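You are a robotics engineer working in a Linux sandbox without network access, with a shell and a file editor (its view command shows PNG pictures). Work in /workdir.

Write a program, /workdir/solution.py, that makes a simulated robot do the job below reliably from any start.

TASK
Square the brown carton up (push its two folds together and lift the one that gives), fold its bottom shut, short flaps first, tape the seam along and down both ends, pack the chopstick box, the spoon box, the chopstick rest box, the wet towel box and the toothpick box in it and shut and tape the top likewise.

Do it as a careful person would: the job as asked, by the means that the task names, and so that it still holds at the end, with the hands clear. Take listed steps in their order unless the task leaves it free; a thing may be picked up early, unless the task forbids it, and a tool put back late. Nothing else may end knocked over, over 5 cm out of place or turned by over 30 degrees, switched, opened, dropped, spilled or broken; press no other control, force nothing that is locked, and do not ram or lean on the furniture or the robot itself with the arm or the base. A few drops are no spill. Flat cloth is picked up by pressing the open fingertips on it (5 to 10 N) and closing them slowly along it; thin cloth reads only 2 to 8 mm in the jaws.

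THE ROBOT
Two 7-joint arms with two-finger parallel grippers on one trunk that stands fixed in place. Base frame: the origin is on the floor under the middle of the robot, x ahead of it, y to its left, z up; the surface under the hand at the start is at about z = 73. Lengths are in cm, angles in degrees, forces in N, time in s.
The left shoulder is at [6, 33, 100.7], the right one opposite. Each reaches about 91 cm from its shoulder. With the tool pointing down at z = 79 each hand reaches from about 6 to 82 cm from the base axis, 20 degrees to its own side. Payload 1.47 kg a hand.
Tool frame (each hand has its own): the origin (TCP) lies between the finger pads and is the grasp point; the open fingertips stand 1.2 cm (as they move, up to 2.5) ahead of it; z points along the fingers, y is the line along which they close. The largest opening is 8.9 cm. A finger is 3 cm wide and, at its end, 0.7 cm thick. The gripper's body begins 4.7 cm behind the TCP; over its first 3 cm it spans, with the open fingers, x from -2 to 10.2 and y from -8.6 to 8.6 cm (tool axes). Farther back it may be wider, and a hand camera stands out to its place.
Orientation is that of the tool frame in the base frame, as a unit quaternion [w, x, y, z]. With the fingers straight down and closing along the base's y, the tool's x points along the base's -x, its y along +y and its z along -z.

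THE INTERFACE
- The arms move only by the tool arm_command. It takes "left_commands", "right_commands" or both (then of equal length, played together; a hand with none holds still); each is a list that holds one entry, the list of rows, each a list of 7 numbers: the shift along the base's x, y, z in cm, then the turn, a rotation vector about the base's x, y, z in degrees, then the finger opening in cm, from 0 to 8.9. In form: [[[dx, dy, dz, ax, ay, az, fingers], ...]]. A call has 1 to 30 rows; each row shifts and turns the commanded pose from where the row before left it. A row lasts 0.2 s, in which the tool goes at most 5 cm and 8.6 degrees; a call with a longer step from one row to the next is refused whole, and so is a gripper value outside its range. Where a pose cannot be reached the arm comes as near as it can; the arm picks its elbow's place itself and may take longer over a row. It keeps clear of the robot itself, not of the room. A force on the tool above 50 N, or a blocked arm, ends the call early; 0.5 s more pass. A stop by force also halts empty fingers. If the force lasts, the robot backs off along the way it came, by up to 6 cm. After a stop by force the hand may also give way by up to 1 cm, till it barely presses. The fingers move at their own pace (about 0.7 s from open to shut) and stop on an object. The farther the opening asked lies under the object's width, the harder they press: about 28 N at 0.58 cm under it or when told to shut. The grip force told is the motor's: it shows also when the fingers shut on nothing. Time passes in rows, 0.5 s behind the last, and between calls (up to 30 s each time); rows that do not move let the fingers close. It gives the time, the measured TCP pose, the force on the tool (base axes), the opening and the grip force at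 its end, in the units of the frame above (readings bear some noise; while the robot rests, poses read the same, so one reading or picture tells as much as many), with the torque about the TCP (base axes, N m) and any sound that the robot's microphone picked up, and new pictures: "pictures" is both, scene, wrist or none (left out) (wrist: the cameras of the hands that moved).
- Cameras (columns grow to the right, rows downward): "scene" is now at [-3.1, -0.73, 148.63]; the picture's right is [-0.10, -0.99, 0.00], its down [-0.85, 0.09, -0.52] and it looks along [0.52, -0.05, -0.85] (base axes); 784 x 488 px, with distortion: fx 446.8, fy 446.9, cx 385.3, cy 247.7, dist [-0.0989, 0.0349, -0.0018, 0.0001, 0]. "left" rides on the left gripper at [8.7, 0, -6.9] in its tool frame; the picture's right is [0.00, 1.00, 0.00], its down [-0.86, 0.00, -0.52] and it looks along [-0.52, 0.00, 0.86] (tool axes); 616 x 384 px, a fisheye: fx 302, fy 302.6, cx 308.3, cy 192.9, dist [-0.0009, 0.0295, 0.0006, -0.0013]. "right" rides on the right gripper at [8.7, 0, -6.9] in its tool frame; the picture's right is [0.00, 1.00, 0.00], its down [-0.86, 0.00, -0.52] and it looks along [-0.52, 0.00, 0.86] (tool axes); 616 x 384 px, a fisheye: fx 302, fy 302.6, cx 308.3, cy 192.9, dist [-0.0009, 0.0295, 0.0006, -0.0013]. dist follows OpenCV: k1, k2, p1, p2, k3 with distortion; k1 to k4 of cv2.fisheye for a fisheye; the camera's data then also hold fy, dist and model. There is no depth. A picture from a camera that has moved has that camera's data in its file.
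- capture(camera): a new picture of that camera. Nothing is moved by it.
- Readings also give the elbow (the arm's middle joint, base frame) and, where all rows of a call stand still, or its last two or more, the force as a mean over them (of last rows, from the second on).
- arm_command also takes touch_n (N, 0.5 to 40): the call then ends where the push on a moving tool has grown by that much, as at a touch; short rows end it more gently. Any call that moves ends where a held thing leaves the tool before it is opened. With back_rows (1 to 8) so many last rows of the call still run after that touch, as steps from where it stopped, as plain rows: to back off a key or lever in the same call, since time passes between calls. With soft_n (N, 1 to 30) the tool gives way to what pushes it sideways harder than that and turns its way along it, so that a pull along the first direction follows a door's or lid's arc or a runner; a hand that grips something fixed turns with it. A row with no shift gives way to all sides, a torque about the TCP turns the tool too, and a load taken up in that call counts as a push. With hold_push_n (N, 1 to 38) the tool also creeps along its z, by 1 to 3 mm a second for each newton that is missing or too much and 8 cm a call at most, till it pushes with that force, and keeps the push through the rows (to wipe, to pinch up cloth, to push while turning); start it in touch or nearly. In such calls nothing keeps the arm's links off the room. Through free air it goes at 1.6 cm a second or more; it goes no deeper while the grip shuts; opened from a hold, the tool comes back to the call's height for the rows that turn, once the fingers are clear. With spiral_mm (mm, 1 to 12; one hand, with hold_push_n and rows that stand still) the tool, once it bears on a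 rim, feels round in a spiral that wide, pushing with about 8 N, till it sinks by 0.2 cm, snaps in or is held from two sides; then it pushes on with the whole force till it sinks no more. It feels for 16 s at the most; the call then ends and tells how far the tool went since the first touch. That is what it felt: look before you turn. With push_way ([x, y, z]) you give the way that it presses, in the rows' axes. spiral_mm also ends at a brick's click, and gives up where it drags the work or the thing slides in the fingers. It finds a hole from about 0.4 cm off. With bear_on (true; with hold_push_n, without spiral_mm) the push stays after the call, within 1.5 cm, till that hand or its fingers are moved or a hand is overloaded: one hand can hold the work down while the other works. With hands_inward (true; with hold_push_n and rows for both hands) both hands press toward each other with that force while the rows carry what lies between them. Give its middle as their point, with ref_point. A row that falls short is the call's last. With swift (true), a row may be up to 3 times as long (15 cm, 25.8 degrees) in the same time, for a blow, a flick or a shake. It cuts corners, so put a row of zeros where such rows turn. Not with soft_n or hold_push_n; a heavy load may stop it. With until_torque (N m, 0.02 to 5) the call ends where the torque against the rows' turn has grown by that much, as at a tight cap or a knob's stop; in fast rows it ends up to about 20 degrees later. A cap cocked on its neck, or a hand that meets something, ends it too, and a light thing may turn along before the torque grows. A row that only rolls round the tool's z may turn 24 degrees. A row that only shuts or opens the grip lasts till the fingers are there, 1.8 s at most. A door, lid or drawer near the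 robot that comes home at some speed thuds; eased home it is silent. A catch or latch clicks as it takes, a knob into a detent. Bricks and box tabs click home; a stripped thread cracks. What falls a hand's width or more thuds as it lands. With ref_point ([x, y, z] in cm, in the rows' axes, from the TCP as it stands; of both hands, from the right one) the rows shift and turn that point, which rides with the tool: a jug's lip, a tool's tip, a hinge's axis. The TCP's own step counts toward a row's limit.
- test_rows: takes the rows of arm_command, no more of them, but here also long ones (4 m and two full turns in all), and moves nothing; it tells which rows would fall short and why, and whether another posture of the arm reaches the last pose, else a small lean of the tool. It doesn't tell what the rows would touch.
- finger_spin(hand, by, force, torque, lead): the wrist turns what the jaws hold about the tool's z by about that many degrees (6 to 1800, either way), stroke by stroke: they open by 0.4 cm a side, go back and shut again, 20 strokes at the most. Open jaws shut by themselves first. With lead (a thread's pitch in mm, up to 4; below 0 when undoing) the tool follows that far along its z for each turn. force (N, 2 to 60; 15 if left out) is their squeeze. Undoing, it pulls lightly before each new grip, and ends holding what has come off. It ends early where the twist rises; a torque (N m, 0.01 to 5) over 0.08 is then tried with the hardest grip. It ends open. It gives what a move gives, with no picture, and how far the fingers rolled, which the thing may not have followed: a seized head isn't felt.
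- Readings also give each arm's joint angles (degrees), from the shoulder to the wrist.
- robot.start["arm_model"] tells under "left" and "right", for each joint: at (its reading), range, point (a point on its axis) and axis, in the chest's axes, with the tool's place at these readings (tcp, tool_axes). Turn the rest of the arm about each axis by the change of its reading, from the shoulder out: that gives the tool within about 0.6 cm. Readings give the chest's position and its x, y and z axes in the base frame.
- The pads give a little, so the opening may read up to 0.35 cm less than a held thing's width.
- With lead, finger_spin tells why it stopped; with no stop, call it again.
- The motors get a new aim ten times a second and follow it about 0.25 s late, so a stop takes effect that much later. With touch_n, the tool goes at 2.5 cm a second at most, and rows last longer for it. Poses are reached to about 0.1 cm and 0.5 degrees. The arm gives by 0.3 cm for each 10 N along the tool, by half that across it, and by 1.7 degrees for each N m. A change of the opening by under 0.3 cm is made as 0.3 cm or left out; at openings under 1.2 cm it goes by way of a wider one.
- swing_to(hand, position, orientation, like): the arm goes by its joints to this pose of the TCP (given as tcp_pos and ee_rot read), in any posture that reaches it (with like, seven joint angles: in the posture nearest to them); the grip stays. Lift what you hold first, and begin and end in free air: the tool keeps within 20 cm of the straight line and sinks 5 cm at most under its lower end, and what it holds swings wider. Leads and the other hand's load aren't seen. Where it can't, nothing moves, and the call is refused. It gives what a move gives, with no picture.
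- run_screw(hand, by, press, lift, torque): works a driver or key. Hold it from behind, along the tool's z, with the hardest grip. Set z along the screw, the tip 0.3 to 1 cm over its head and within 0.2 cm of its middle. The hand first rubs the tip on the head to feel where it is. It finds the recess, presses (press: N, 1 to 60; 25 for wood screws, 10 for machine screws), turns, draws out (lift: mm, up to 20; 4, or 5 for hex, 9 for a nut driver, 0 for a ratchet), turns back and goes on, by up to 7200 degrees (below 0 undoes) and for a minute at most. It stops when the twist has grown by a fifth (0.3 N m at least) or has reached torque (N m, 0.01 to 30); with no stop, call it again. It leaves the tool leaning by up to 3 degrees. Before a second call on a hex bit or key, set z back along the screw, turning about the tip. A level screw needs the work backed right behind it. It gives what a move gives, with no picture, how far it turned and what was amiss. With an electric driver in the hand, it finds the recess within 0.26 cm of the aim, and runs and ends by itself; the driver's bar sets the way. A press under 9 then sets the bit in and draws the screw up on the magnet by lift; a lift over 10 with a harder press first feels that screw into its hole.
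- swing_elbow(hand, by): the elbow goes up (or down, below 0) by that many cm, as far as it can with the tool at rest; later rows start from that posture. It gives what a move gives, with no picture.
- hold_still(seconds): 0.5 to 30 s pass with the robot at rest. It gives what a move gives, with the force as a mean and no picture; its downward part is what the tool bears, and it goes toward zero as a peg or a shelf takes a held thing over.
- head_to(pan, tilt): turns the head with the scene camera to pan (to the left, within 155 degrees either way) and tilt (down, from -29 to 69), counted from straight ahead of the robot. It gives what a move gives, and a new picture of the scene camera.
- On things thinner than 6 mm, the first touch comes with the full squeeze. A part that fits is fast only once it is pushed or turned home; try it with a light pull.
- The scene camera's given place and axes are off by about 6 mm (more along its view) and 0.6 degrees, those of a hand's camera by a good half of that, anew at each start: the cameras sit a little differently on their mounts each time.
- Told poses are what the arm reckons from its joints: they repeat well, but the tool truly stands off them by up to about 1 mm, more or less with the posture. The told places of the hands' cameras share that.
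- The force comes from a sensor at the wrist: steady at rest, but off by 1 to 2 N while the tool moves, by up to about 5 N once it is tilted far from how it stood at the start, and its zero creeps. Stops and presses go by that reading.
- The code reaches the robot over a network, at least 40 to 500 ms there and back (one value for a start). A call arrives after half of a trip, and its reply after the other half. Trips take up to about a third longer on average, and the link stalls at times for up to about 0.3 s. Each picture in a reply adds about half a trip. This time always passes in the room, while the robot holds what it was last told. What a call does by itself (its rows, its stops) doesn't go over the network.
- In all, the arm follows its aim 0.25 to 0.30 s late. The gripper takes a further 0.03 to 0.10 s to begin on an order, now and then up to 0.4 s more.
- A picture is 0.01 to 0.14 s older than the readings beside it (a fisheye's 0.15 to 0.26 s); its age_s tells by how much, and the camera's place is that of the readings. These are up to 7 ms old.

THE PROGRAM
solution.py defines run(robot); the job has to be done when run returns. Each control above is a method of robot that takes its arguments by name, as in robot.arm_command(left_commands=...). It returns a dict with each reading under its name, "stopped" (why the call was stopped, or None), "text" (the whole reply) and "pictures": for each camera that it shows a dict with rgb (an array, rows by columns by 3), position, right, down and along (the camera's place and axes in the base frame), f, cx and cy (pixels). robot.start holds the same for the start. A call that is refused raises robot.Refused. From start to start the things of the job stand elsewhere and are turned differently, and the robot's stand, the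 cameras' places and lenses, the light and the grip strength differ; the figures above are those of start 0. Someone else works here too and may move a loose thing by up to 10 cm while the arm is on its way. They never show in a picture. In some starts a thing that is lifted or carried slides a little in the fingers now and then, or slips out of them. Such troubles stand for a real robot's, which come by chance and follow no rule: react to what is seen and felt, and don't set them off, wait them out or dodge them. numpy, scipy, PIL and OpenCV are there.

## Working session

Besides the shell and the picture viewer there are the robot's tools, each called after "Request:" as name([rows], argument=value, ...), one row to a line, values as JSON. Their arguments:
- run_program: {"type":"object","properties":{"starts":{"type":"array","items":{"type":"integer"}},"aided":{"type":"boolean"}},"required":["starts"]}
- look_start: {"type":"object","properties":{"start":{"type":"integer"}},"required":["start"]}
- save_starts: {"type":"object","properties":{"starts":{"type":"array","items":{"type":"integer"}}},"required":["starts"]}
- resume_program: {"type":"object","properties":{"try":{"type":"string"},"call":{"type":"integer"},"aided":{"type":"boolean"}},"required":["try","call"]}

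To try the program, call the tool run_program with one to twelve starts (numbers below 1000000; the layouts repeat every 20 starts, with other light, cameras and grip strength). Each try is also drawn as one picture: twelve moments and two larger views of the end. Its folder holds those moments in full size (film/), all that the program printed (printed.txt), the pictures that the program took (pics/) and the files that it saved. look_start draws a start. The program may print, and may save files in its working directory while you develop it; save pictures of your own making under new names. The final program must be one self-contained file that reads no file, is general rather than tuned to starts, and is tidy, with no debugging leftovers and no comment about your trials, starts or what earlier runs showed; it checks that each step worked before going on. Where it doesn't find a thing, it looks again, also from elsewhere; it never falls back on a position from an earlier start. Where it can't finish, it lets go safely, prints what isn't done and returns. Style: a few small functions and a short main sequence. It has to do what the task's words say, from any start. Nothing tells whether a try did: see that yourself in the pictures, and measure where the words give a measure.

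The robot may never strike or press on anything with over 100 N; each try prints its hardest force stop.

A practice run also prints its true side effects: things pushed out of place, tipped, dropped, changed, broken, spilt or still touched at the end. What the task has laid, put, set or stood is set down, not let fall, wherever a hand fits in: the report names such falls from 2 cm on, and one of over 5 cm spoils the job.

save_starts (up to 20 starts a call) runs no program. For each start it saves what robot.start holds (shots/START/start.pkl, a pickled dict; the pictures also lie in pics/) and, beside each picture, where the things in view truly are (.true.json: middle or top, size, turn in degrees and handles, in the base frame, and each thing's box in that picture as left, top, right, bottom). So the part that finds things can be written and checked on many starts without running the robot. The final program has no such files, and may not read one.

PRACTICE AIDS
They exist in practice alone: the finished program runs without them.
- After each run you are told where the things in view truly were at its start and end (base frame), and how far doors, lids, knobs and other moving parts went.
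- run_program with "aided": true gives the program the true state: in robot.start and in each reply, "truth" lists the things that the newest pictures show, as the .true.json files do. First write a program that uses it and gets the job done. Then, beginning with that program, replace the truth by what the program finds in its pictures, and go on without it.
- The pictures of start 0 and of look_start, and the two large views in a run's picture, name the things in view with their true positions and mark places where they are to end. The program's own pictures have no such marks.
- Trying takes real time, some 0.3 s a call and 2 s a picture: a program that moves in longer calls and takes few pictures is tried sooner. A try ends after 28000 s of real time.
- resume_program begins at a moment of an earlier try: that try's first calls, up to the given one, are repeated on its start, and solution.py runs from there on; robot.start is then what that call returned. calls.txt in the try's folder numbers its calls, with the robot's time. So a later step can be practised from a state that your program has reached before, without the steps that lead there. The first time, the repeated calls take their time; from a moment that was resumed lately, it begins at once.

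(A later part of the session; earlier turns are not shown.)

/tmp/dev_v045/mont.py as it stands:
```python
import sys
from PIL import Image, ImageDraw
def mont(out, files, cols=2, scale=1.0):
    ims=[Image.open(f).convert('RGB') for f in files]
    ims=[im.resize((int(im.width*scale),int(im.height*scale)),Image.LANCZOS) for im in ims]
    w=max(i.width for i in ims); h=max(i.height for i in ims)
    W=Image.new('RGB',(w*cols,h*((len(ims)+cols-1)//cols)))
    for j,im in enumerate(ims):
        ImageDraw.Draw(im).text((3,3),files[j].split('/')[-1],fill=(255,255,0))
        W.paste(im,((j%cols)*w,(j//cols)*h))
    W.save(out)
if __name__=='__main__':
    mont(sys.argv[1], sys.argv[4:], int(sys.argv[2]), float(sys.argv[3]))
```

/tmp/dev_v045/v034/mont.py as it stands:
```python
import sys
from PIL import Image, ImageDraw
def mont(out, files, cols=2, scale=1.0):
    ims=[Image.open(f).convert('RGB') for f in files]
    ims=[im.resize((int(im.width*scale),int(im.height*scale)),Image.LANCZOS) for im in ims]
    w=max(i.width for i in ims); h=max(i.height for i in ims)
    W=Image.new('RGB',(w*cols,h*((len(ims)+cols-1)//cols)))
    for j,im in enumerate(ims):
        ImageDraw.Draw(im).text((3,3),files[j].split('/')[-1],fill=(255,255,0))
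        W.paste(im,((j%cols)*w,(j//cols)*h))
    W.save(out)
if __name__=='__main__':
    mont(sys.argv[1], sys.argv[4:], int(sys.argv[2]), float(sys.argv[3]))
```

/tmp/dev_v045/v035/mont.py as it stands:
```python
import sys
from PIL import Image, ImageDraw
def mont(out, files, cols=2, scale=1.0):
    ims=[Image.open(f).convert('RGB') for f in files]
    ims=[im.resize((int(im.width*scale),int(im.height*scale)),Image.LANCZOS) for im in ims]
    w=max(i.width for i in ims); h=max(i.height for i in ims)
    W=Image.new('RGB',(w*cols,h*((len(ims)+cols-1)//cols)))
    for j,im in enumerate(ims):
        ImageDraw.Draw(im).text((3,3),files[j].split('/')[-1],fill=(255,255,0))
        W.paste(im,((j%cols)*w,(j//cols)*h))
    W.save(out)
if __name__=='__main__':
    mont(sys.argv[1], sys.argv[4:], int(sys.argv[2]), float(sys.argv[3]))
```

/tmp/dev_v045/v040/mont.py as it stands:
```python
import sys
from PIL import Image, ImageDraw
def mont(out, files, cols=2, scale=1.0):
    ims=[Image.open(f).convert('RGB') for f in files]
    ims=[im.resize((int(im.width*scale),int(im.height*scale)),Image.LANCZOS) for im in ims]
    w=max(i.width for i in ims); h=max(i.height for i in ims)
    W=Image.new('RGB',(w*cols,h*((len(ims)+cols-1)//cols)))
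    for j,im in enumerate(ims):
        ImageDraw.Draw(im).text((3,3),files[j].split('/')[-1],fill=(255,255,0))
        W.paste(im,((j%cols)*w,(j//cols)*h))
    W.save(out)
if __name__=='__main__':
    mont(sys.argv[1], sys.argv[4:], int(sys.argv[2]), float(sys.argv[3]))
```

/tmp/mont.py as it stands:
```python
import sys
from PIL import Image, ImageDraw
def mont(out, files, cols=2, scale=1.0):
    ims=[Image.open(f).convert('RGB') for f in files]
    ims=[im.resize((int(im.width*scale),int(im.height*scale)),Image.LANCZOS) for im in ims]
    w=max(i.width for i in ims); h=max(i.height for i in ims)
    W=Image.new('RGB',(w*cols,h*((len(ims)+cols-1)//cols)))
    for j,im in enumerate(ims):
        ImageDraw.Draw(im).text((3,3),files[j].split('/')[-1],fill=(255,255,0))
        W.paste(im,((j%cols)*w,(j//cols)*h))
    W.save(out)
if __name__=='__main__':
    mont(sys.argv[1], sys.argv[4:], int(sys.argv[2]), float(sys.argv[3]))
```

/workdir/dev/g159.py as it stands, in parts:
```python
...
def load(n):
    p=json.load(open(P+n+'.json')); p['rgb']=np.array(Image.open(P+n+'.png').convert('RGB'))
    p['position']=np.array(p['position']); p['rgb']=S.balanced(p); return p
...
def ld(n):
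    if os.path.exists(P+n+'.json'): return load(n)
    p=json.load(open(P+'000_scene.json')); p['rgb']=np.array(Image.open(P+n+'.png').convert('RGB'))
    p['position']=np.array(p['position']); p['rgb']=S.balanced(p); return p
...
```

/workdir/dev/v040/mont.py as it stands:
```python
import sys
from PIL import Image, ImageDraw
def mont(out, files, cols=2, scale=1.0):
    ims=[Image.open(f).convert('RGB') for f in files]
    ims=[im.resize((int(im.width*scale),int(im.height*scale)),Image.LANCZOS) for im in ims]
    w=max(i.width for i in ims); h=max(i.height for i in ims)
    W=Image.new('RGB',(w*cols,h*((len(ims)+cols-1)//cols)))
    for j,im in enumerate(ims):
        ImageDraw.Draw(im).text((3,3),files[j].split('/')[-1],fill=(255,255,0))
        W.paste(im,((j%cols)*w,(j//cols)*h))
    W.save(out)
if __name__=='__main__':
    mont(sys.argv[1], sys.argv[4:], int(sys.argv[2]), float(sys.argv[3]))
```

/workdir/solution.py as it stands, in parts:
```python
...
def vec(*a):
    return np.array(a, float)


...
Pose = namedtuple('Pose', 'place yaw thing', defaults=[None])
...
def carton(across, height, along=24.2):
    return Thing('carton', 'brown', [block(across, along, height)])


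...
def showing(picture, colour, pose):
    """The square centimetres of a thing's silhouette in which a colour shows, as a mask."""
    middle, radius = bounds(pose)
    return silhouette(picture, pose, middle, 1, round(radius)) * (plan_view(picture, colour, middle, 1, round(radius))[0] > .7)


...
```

View /workdir/v/ends.png

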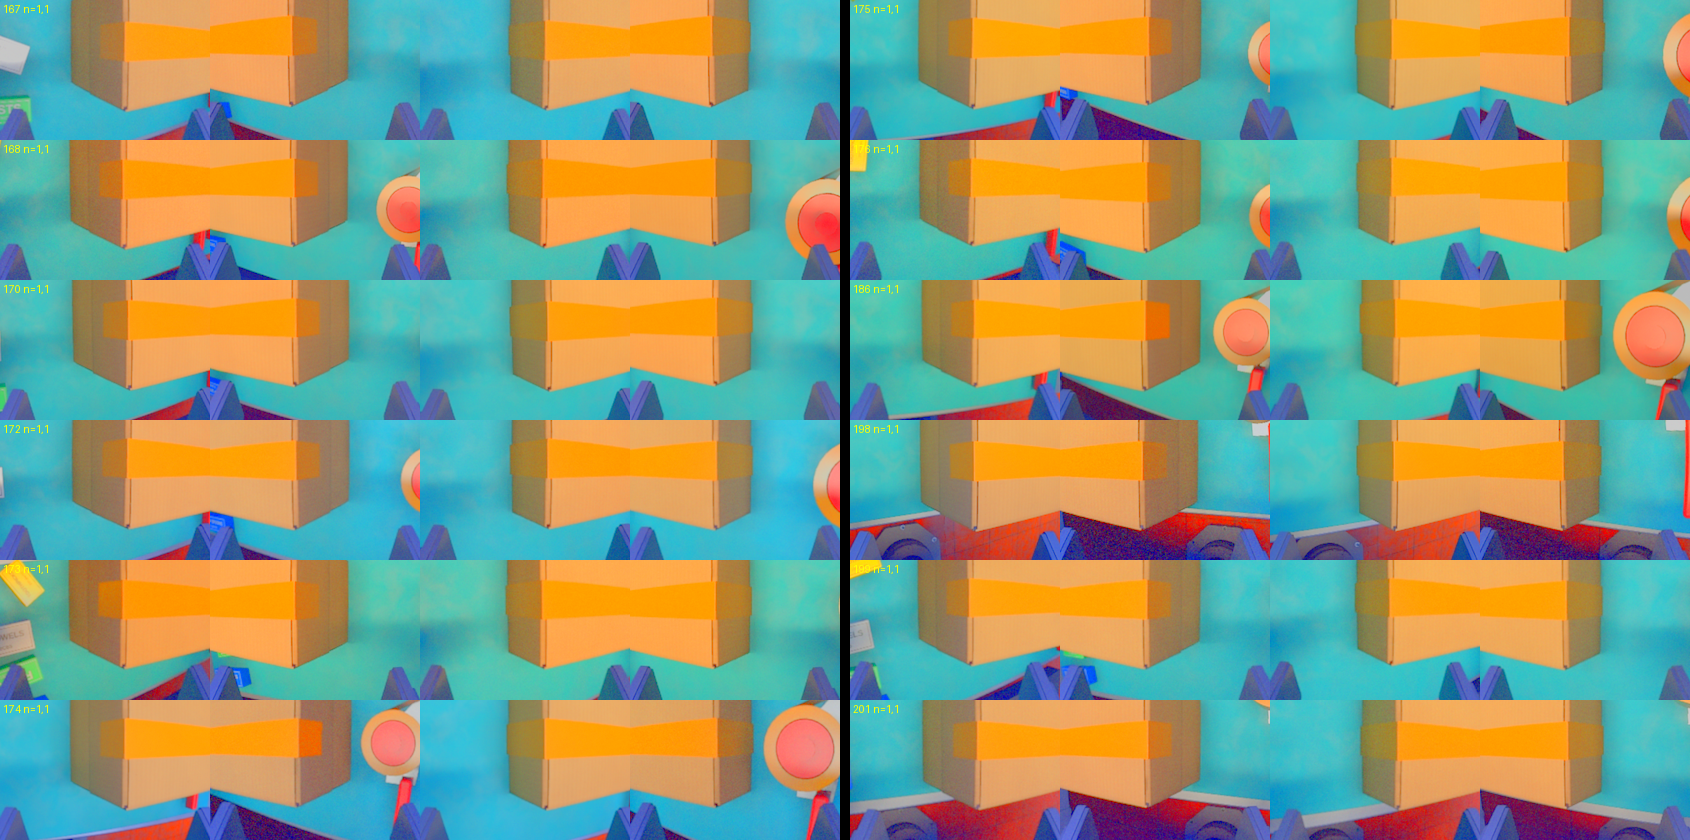

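View /workdir/v/b.png

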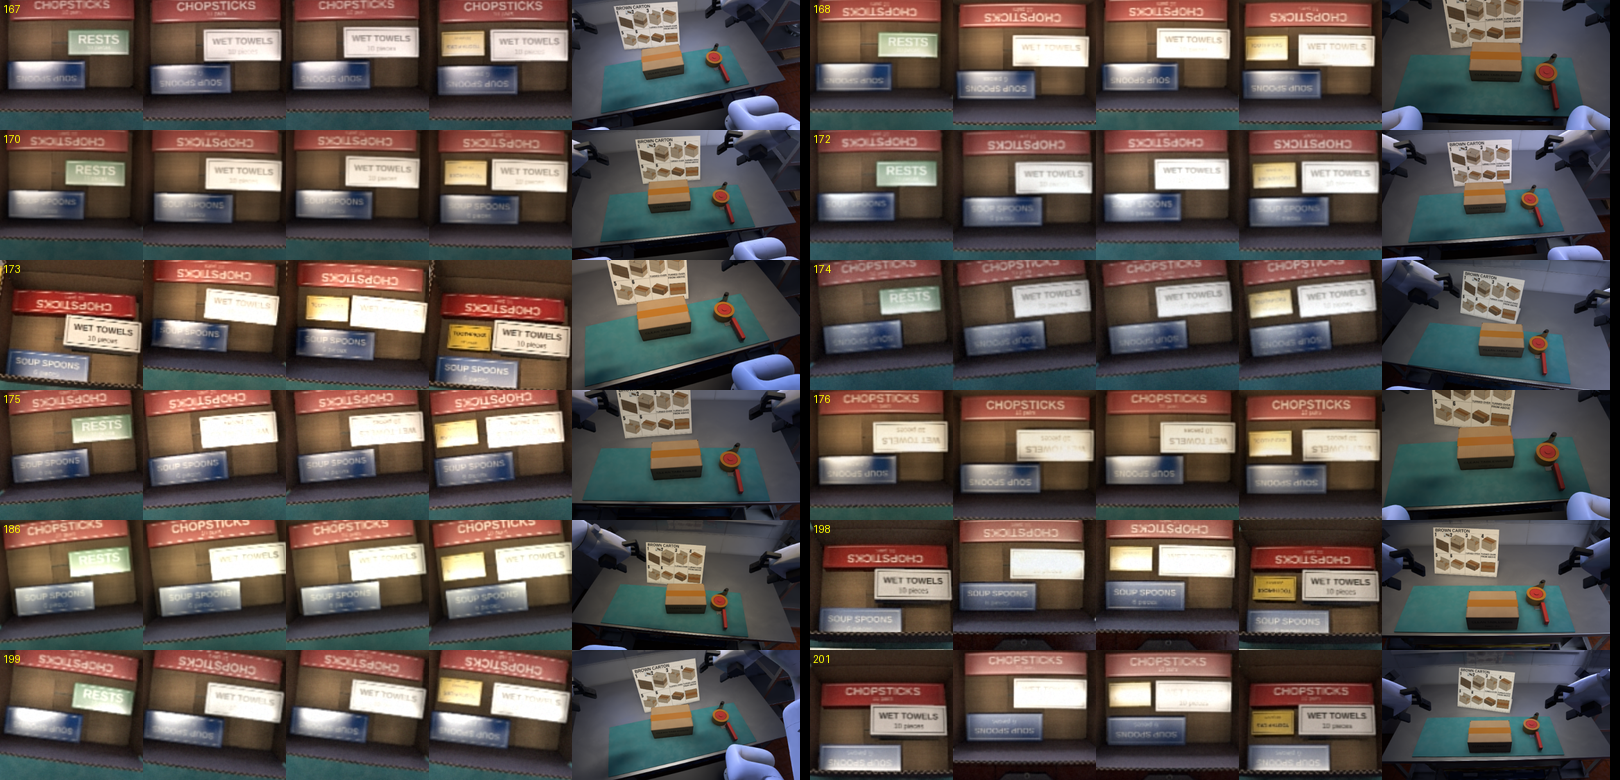

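View /workdir/runs/065_start173/film.png

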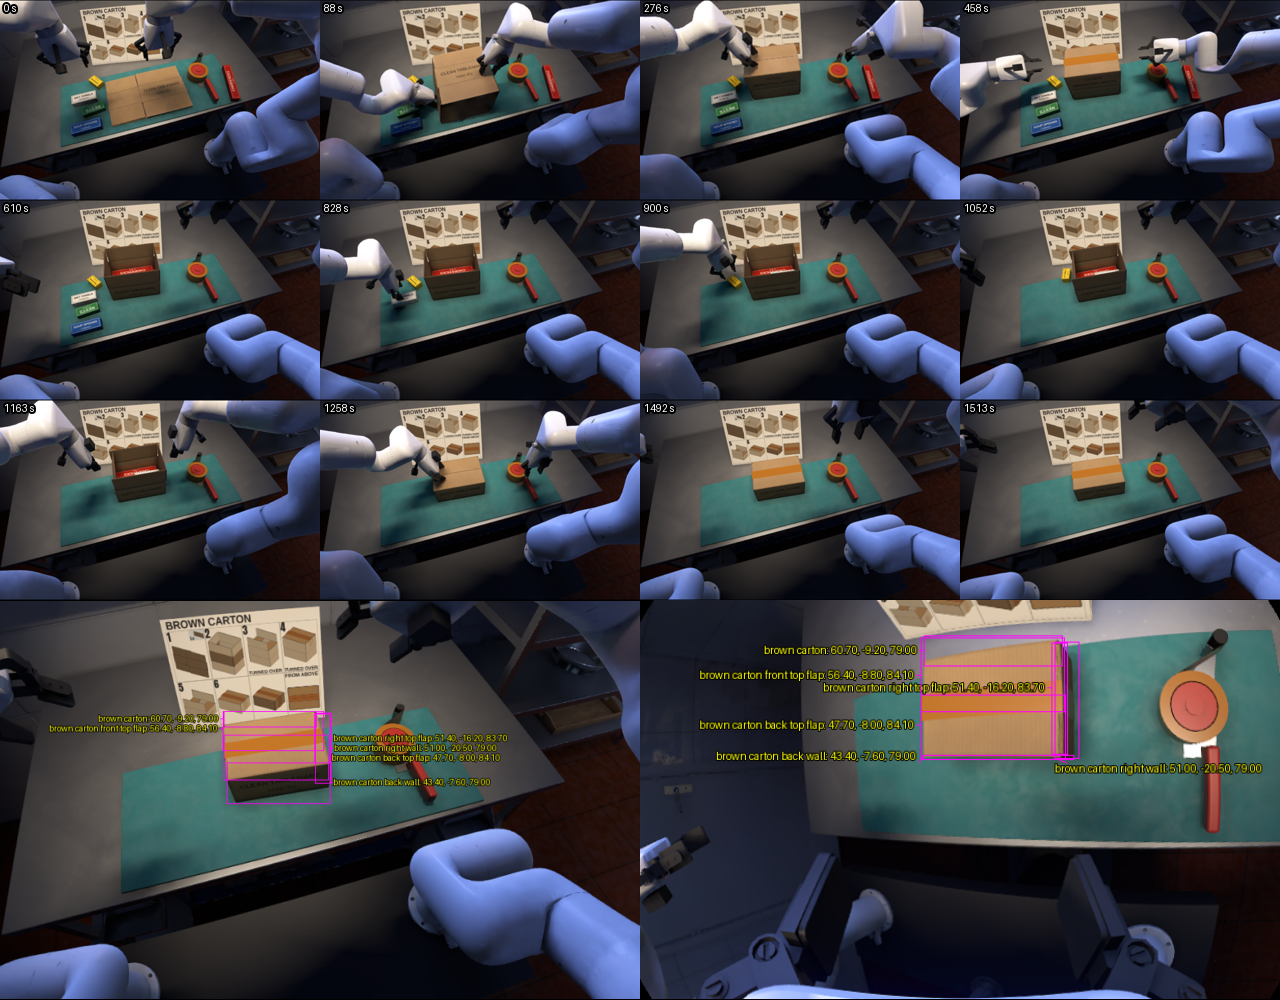

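```bash
cd /workdir; cmp solution.py dev/final_064.py && cmp solution.py runs/065_start201/solution.py && echo "solution.py is the tested file"; grep -c "dbg\|truth\|open(" solution.py
cat > dev/last.py <<'E'
exec(open('dev/g159.py').read().split('b=S.match')[0])
import glob
fs=[]
for st,c in ((173,(52,-6)),(176,(48,0)),(198,(58,0)),(201,(60,0))):
    P=f'runs/065_start{st}/pics/'; best=(0,None)
    for f in sorted(glob.glob(P+'*_right.json')):
        j=json.load(open(f)); n=os.path.basename(f)[:-5]
        if int(n[:3])>300 and abs(j['position'][1]-c[1])<8 and j['position'][2]>115:
            best=max(best,(float(S.showing(ld(n),'green',S.Pose(S.vec(*c,S.BOARD),0,S.carton(14,5,20))).sum()),P+n+'.png'),key=lambda x:x[0])
    fs.append(best[1]); print(st,best)
P='runs/065_start173/pics/'
os.system('python3 dev/mont.py v/a.png 4 .62 '+' '.join(fs+[P+n+'.png' for n in ('545_scene','554_left','557_scene','561_right')]))
E
python3 dev/last.py
```

```text
solution.py is the tested file
0
173 (0, None)
176 (2.0, 'runs/065_start176/pics/380_right.png')
198 (30.0, 'runs/065_start198/pics/441_right.png')
201 (34.0, 'runs/065_start201/pics/393_right.png')
Traceback (most recent call last):
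  File "/workdir/dev/last.py", line 12, in <module>
    os.system('python3 dev/mont.py v/a.png 4 .62 '+' '.join(fs+[P+n+'.png' for n in ('545_scene','554_left','557_scene','561_right')]))
                                                   ~~~~~~~~^^^^^^^^^^^^^^^^^^^^^^^^^^^^^^^^^^^^^^^^^^^^^^^^^^^^^^^^^^^^^^^^^^^^^^^^^^^
TypeError: sequence item 0: expected str instance, NoneType found
```

View /workdir/v/a.png

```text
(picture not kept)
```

```bash
cd /workdir; A=runs/065_start173/pics; B=runs/065_start176/pics; python3 dev/mont.py v/a.png 3 .8 $A/457_right.png $A/462_right.png $B/380_right.png runs/065_start198/pics/441_right.png runs/065_start201/pics/393_right.png $A/545_scene.png $A/554_left.png $A/557_scene.png $A/561_right.png
```

```text
(no output)
```

View /workdir/v/a.png

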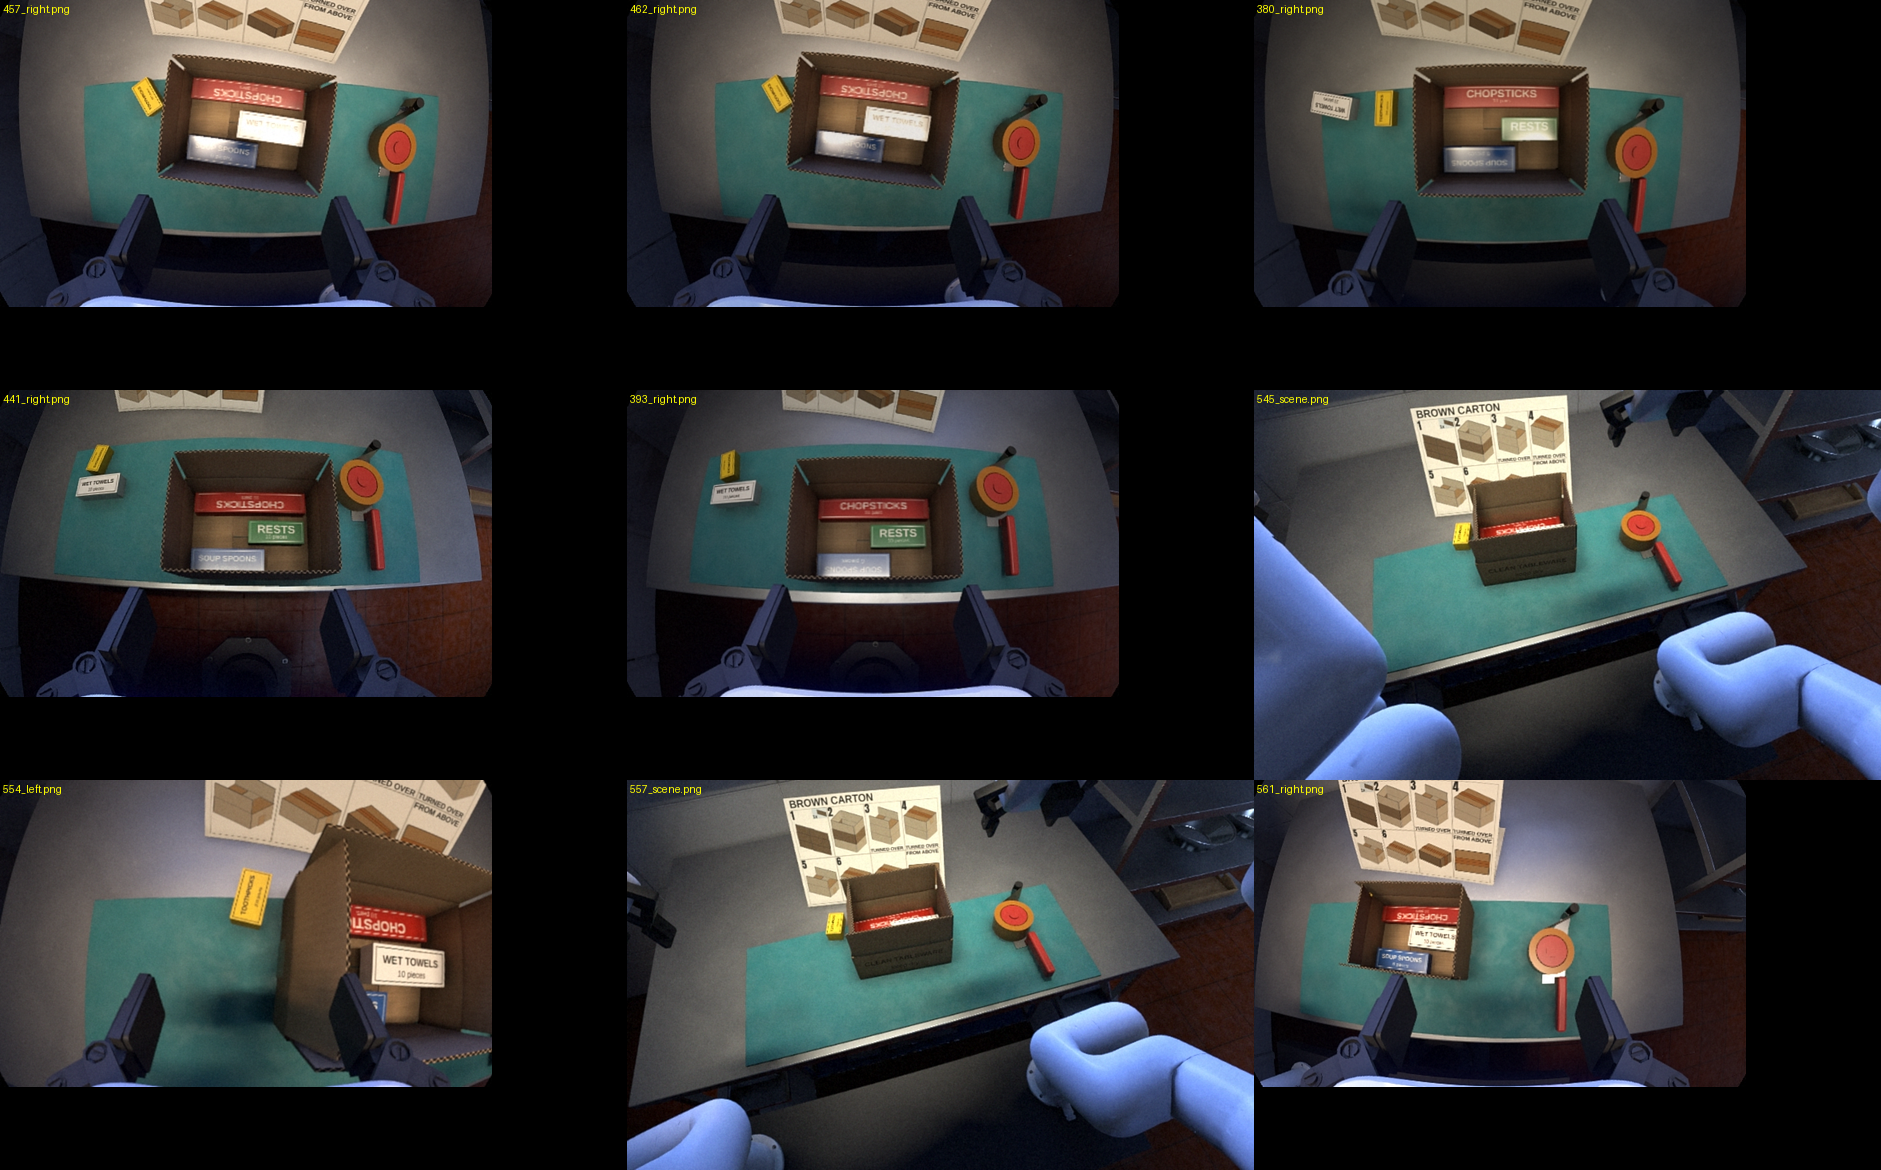

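View /workdir/runs/065_start173/pics/423_right.png

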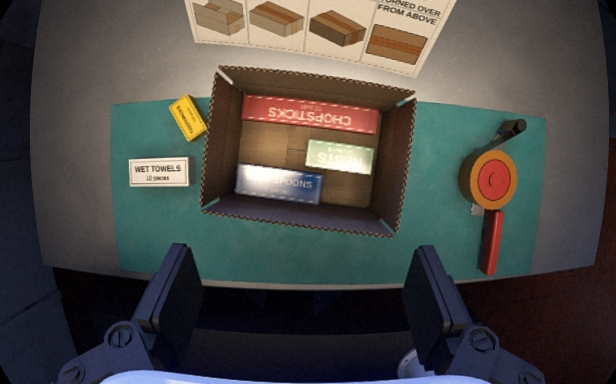

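```bash
cd /workdir; cmp solution.py runs/065_start201/solution.py && echo "solution.py is the tested file"; grep -c "left the tool" runs/065_start*/printed.txt | grep -v ':0'
```

```text
solution.py is the tested file
runs/065_start173/printed.txt:2
runs/065_start175/printed.txt:2
runs/065_start176/printed.txt:1
runs/065_start198/printed.txt:1
```

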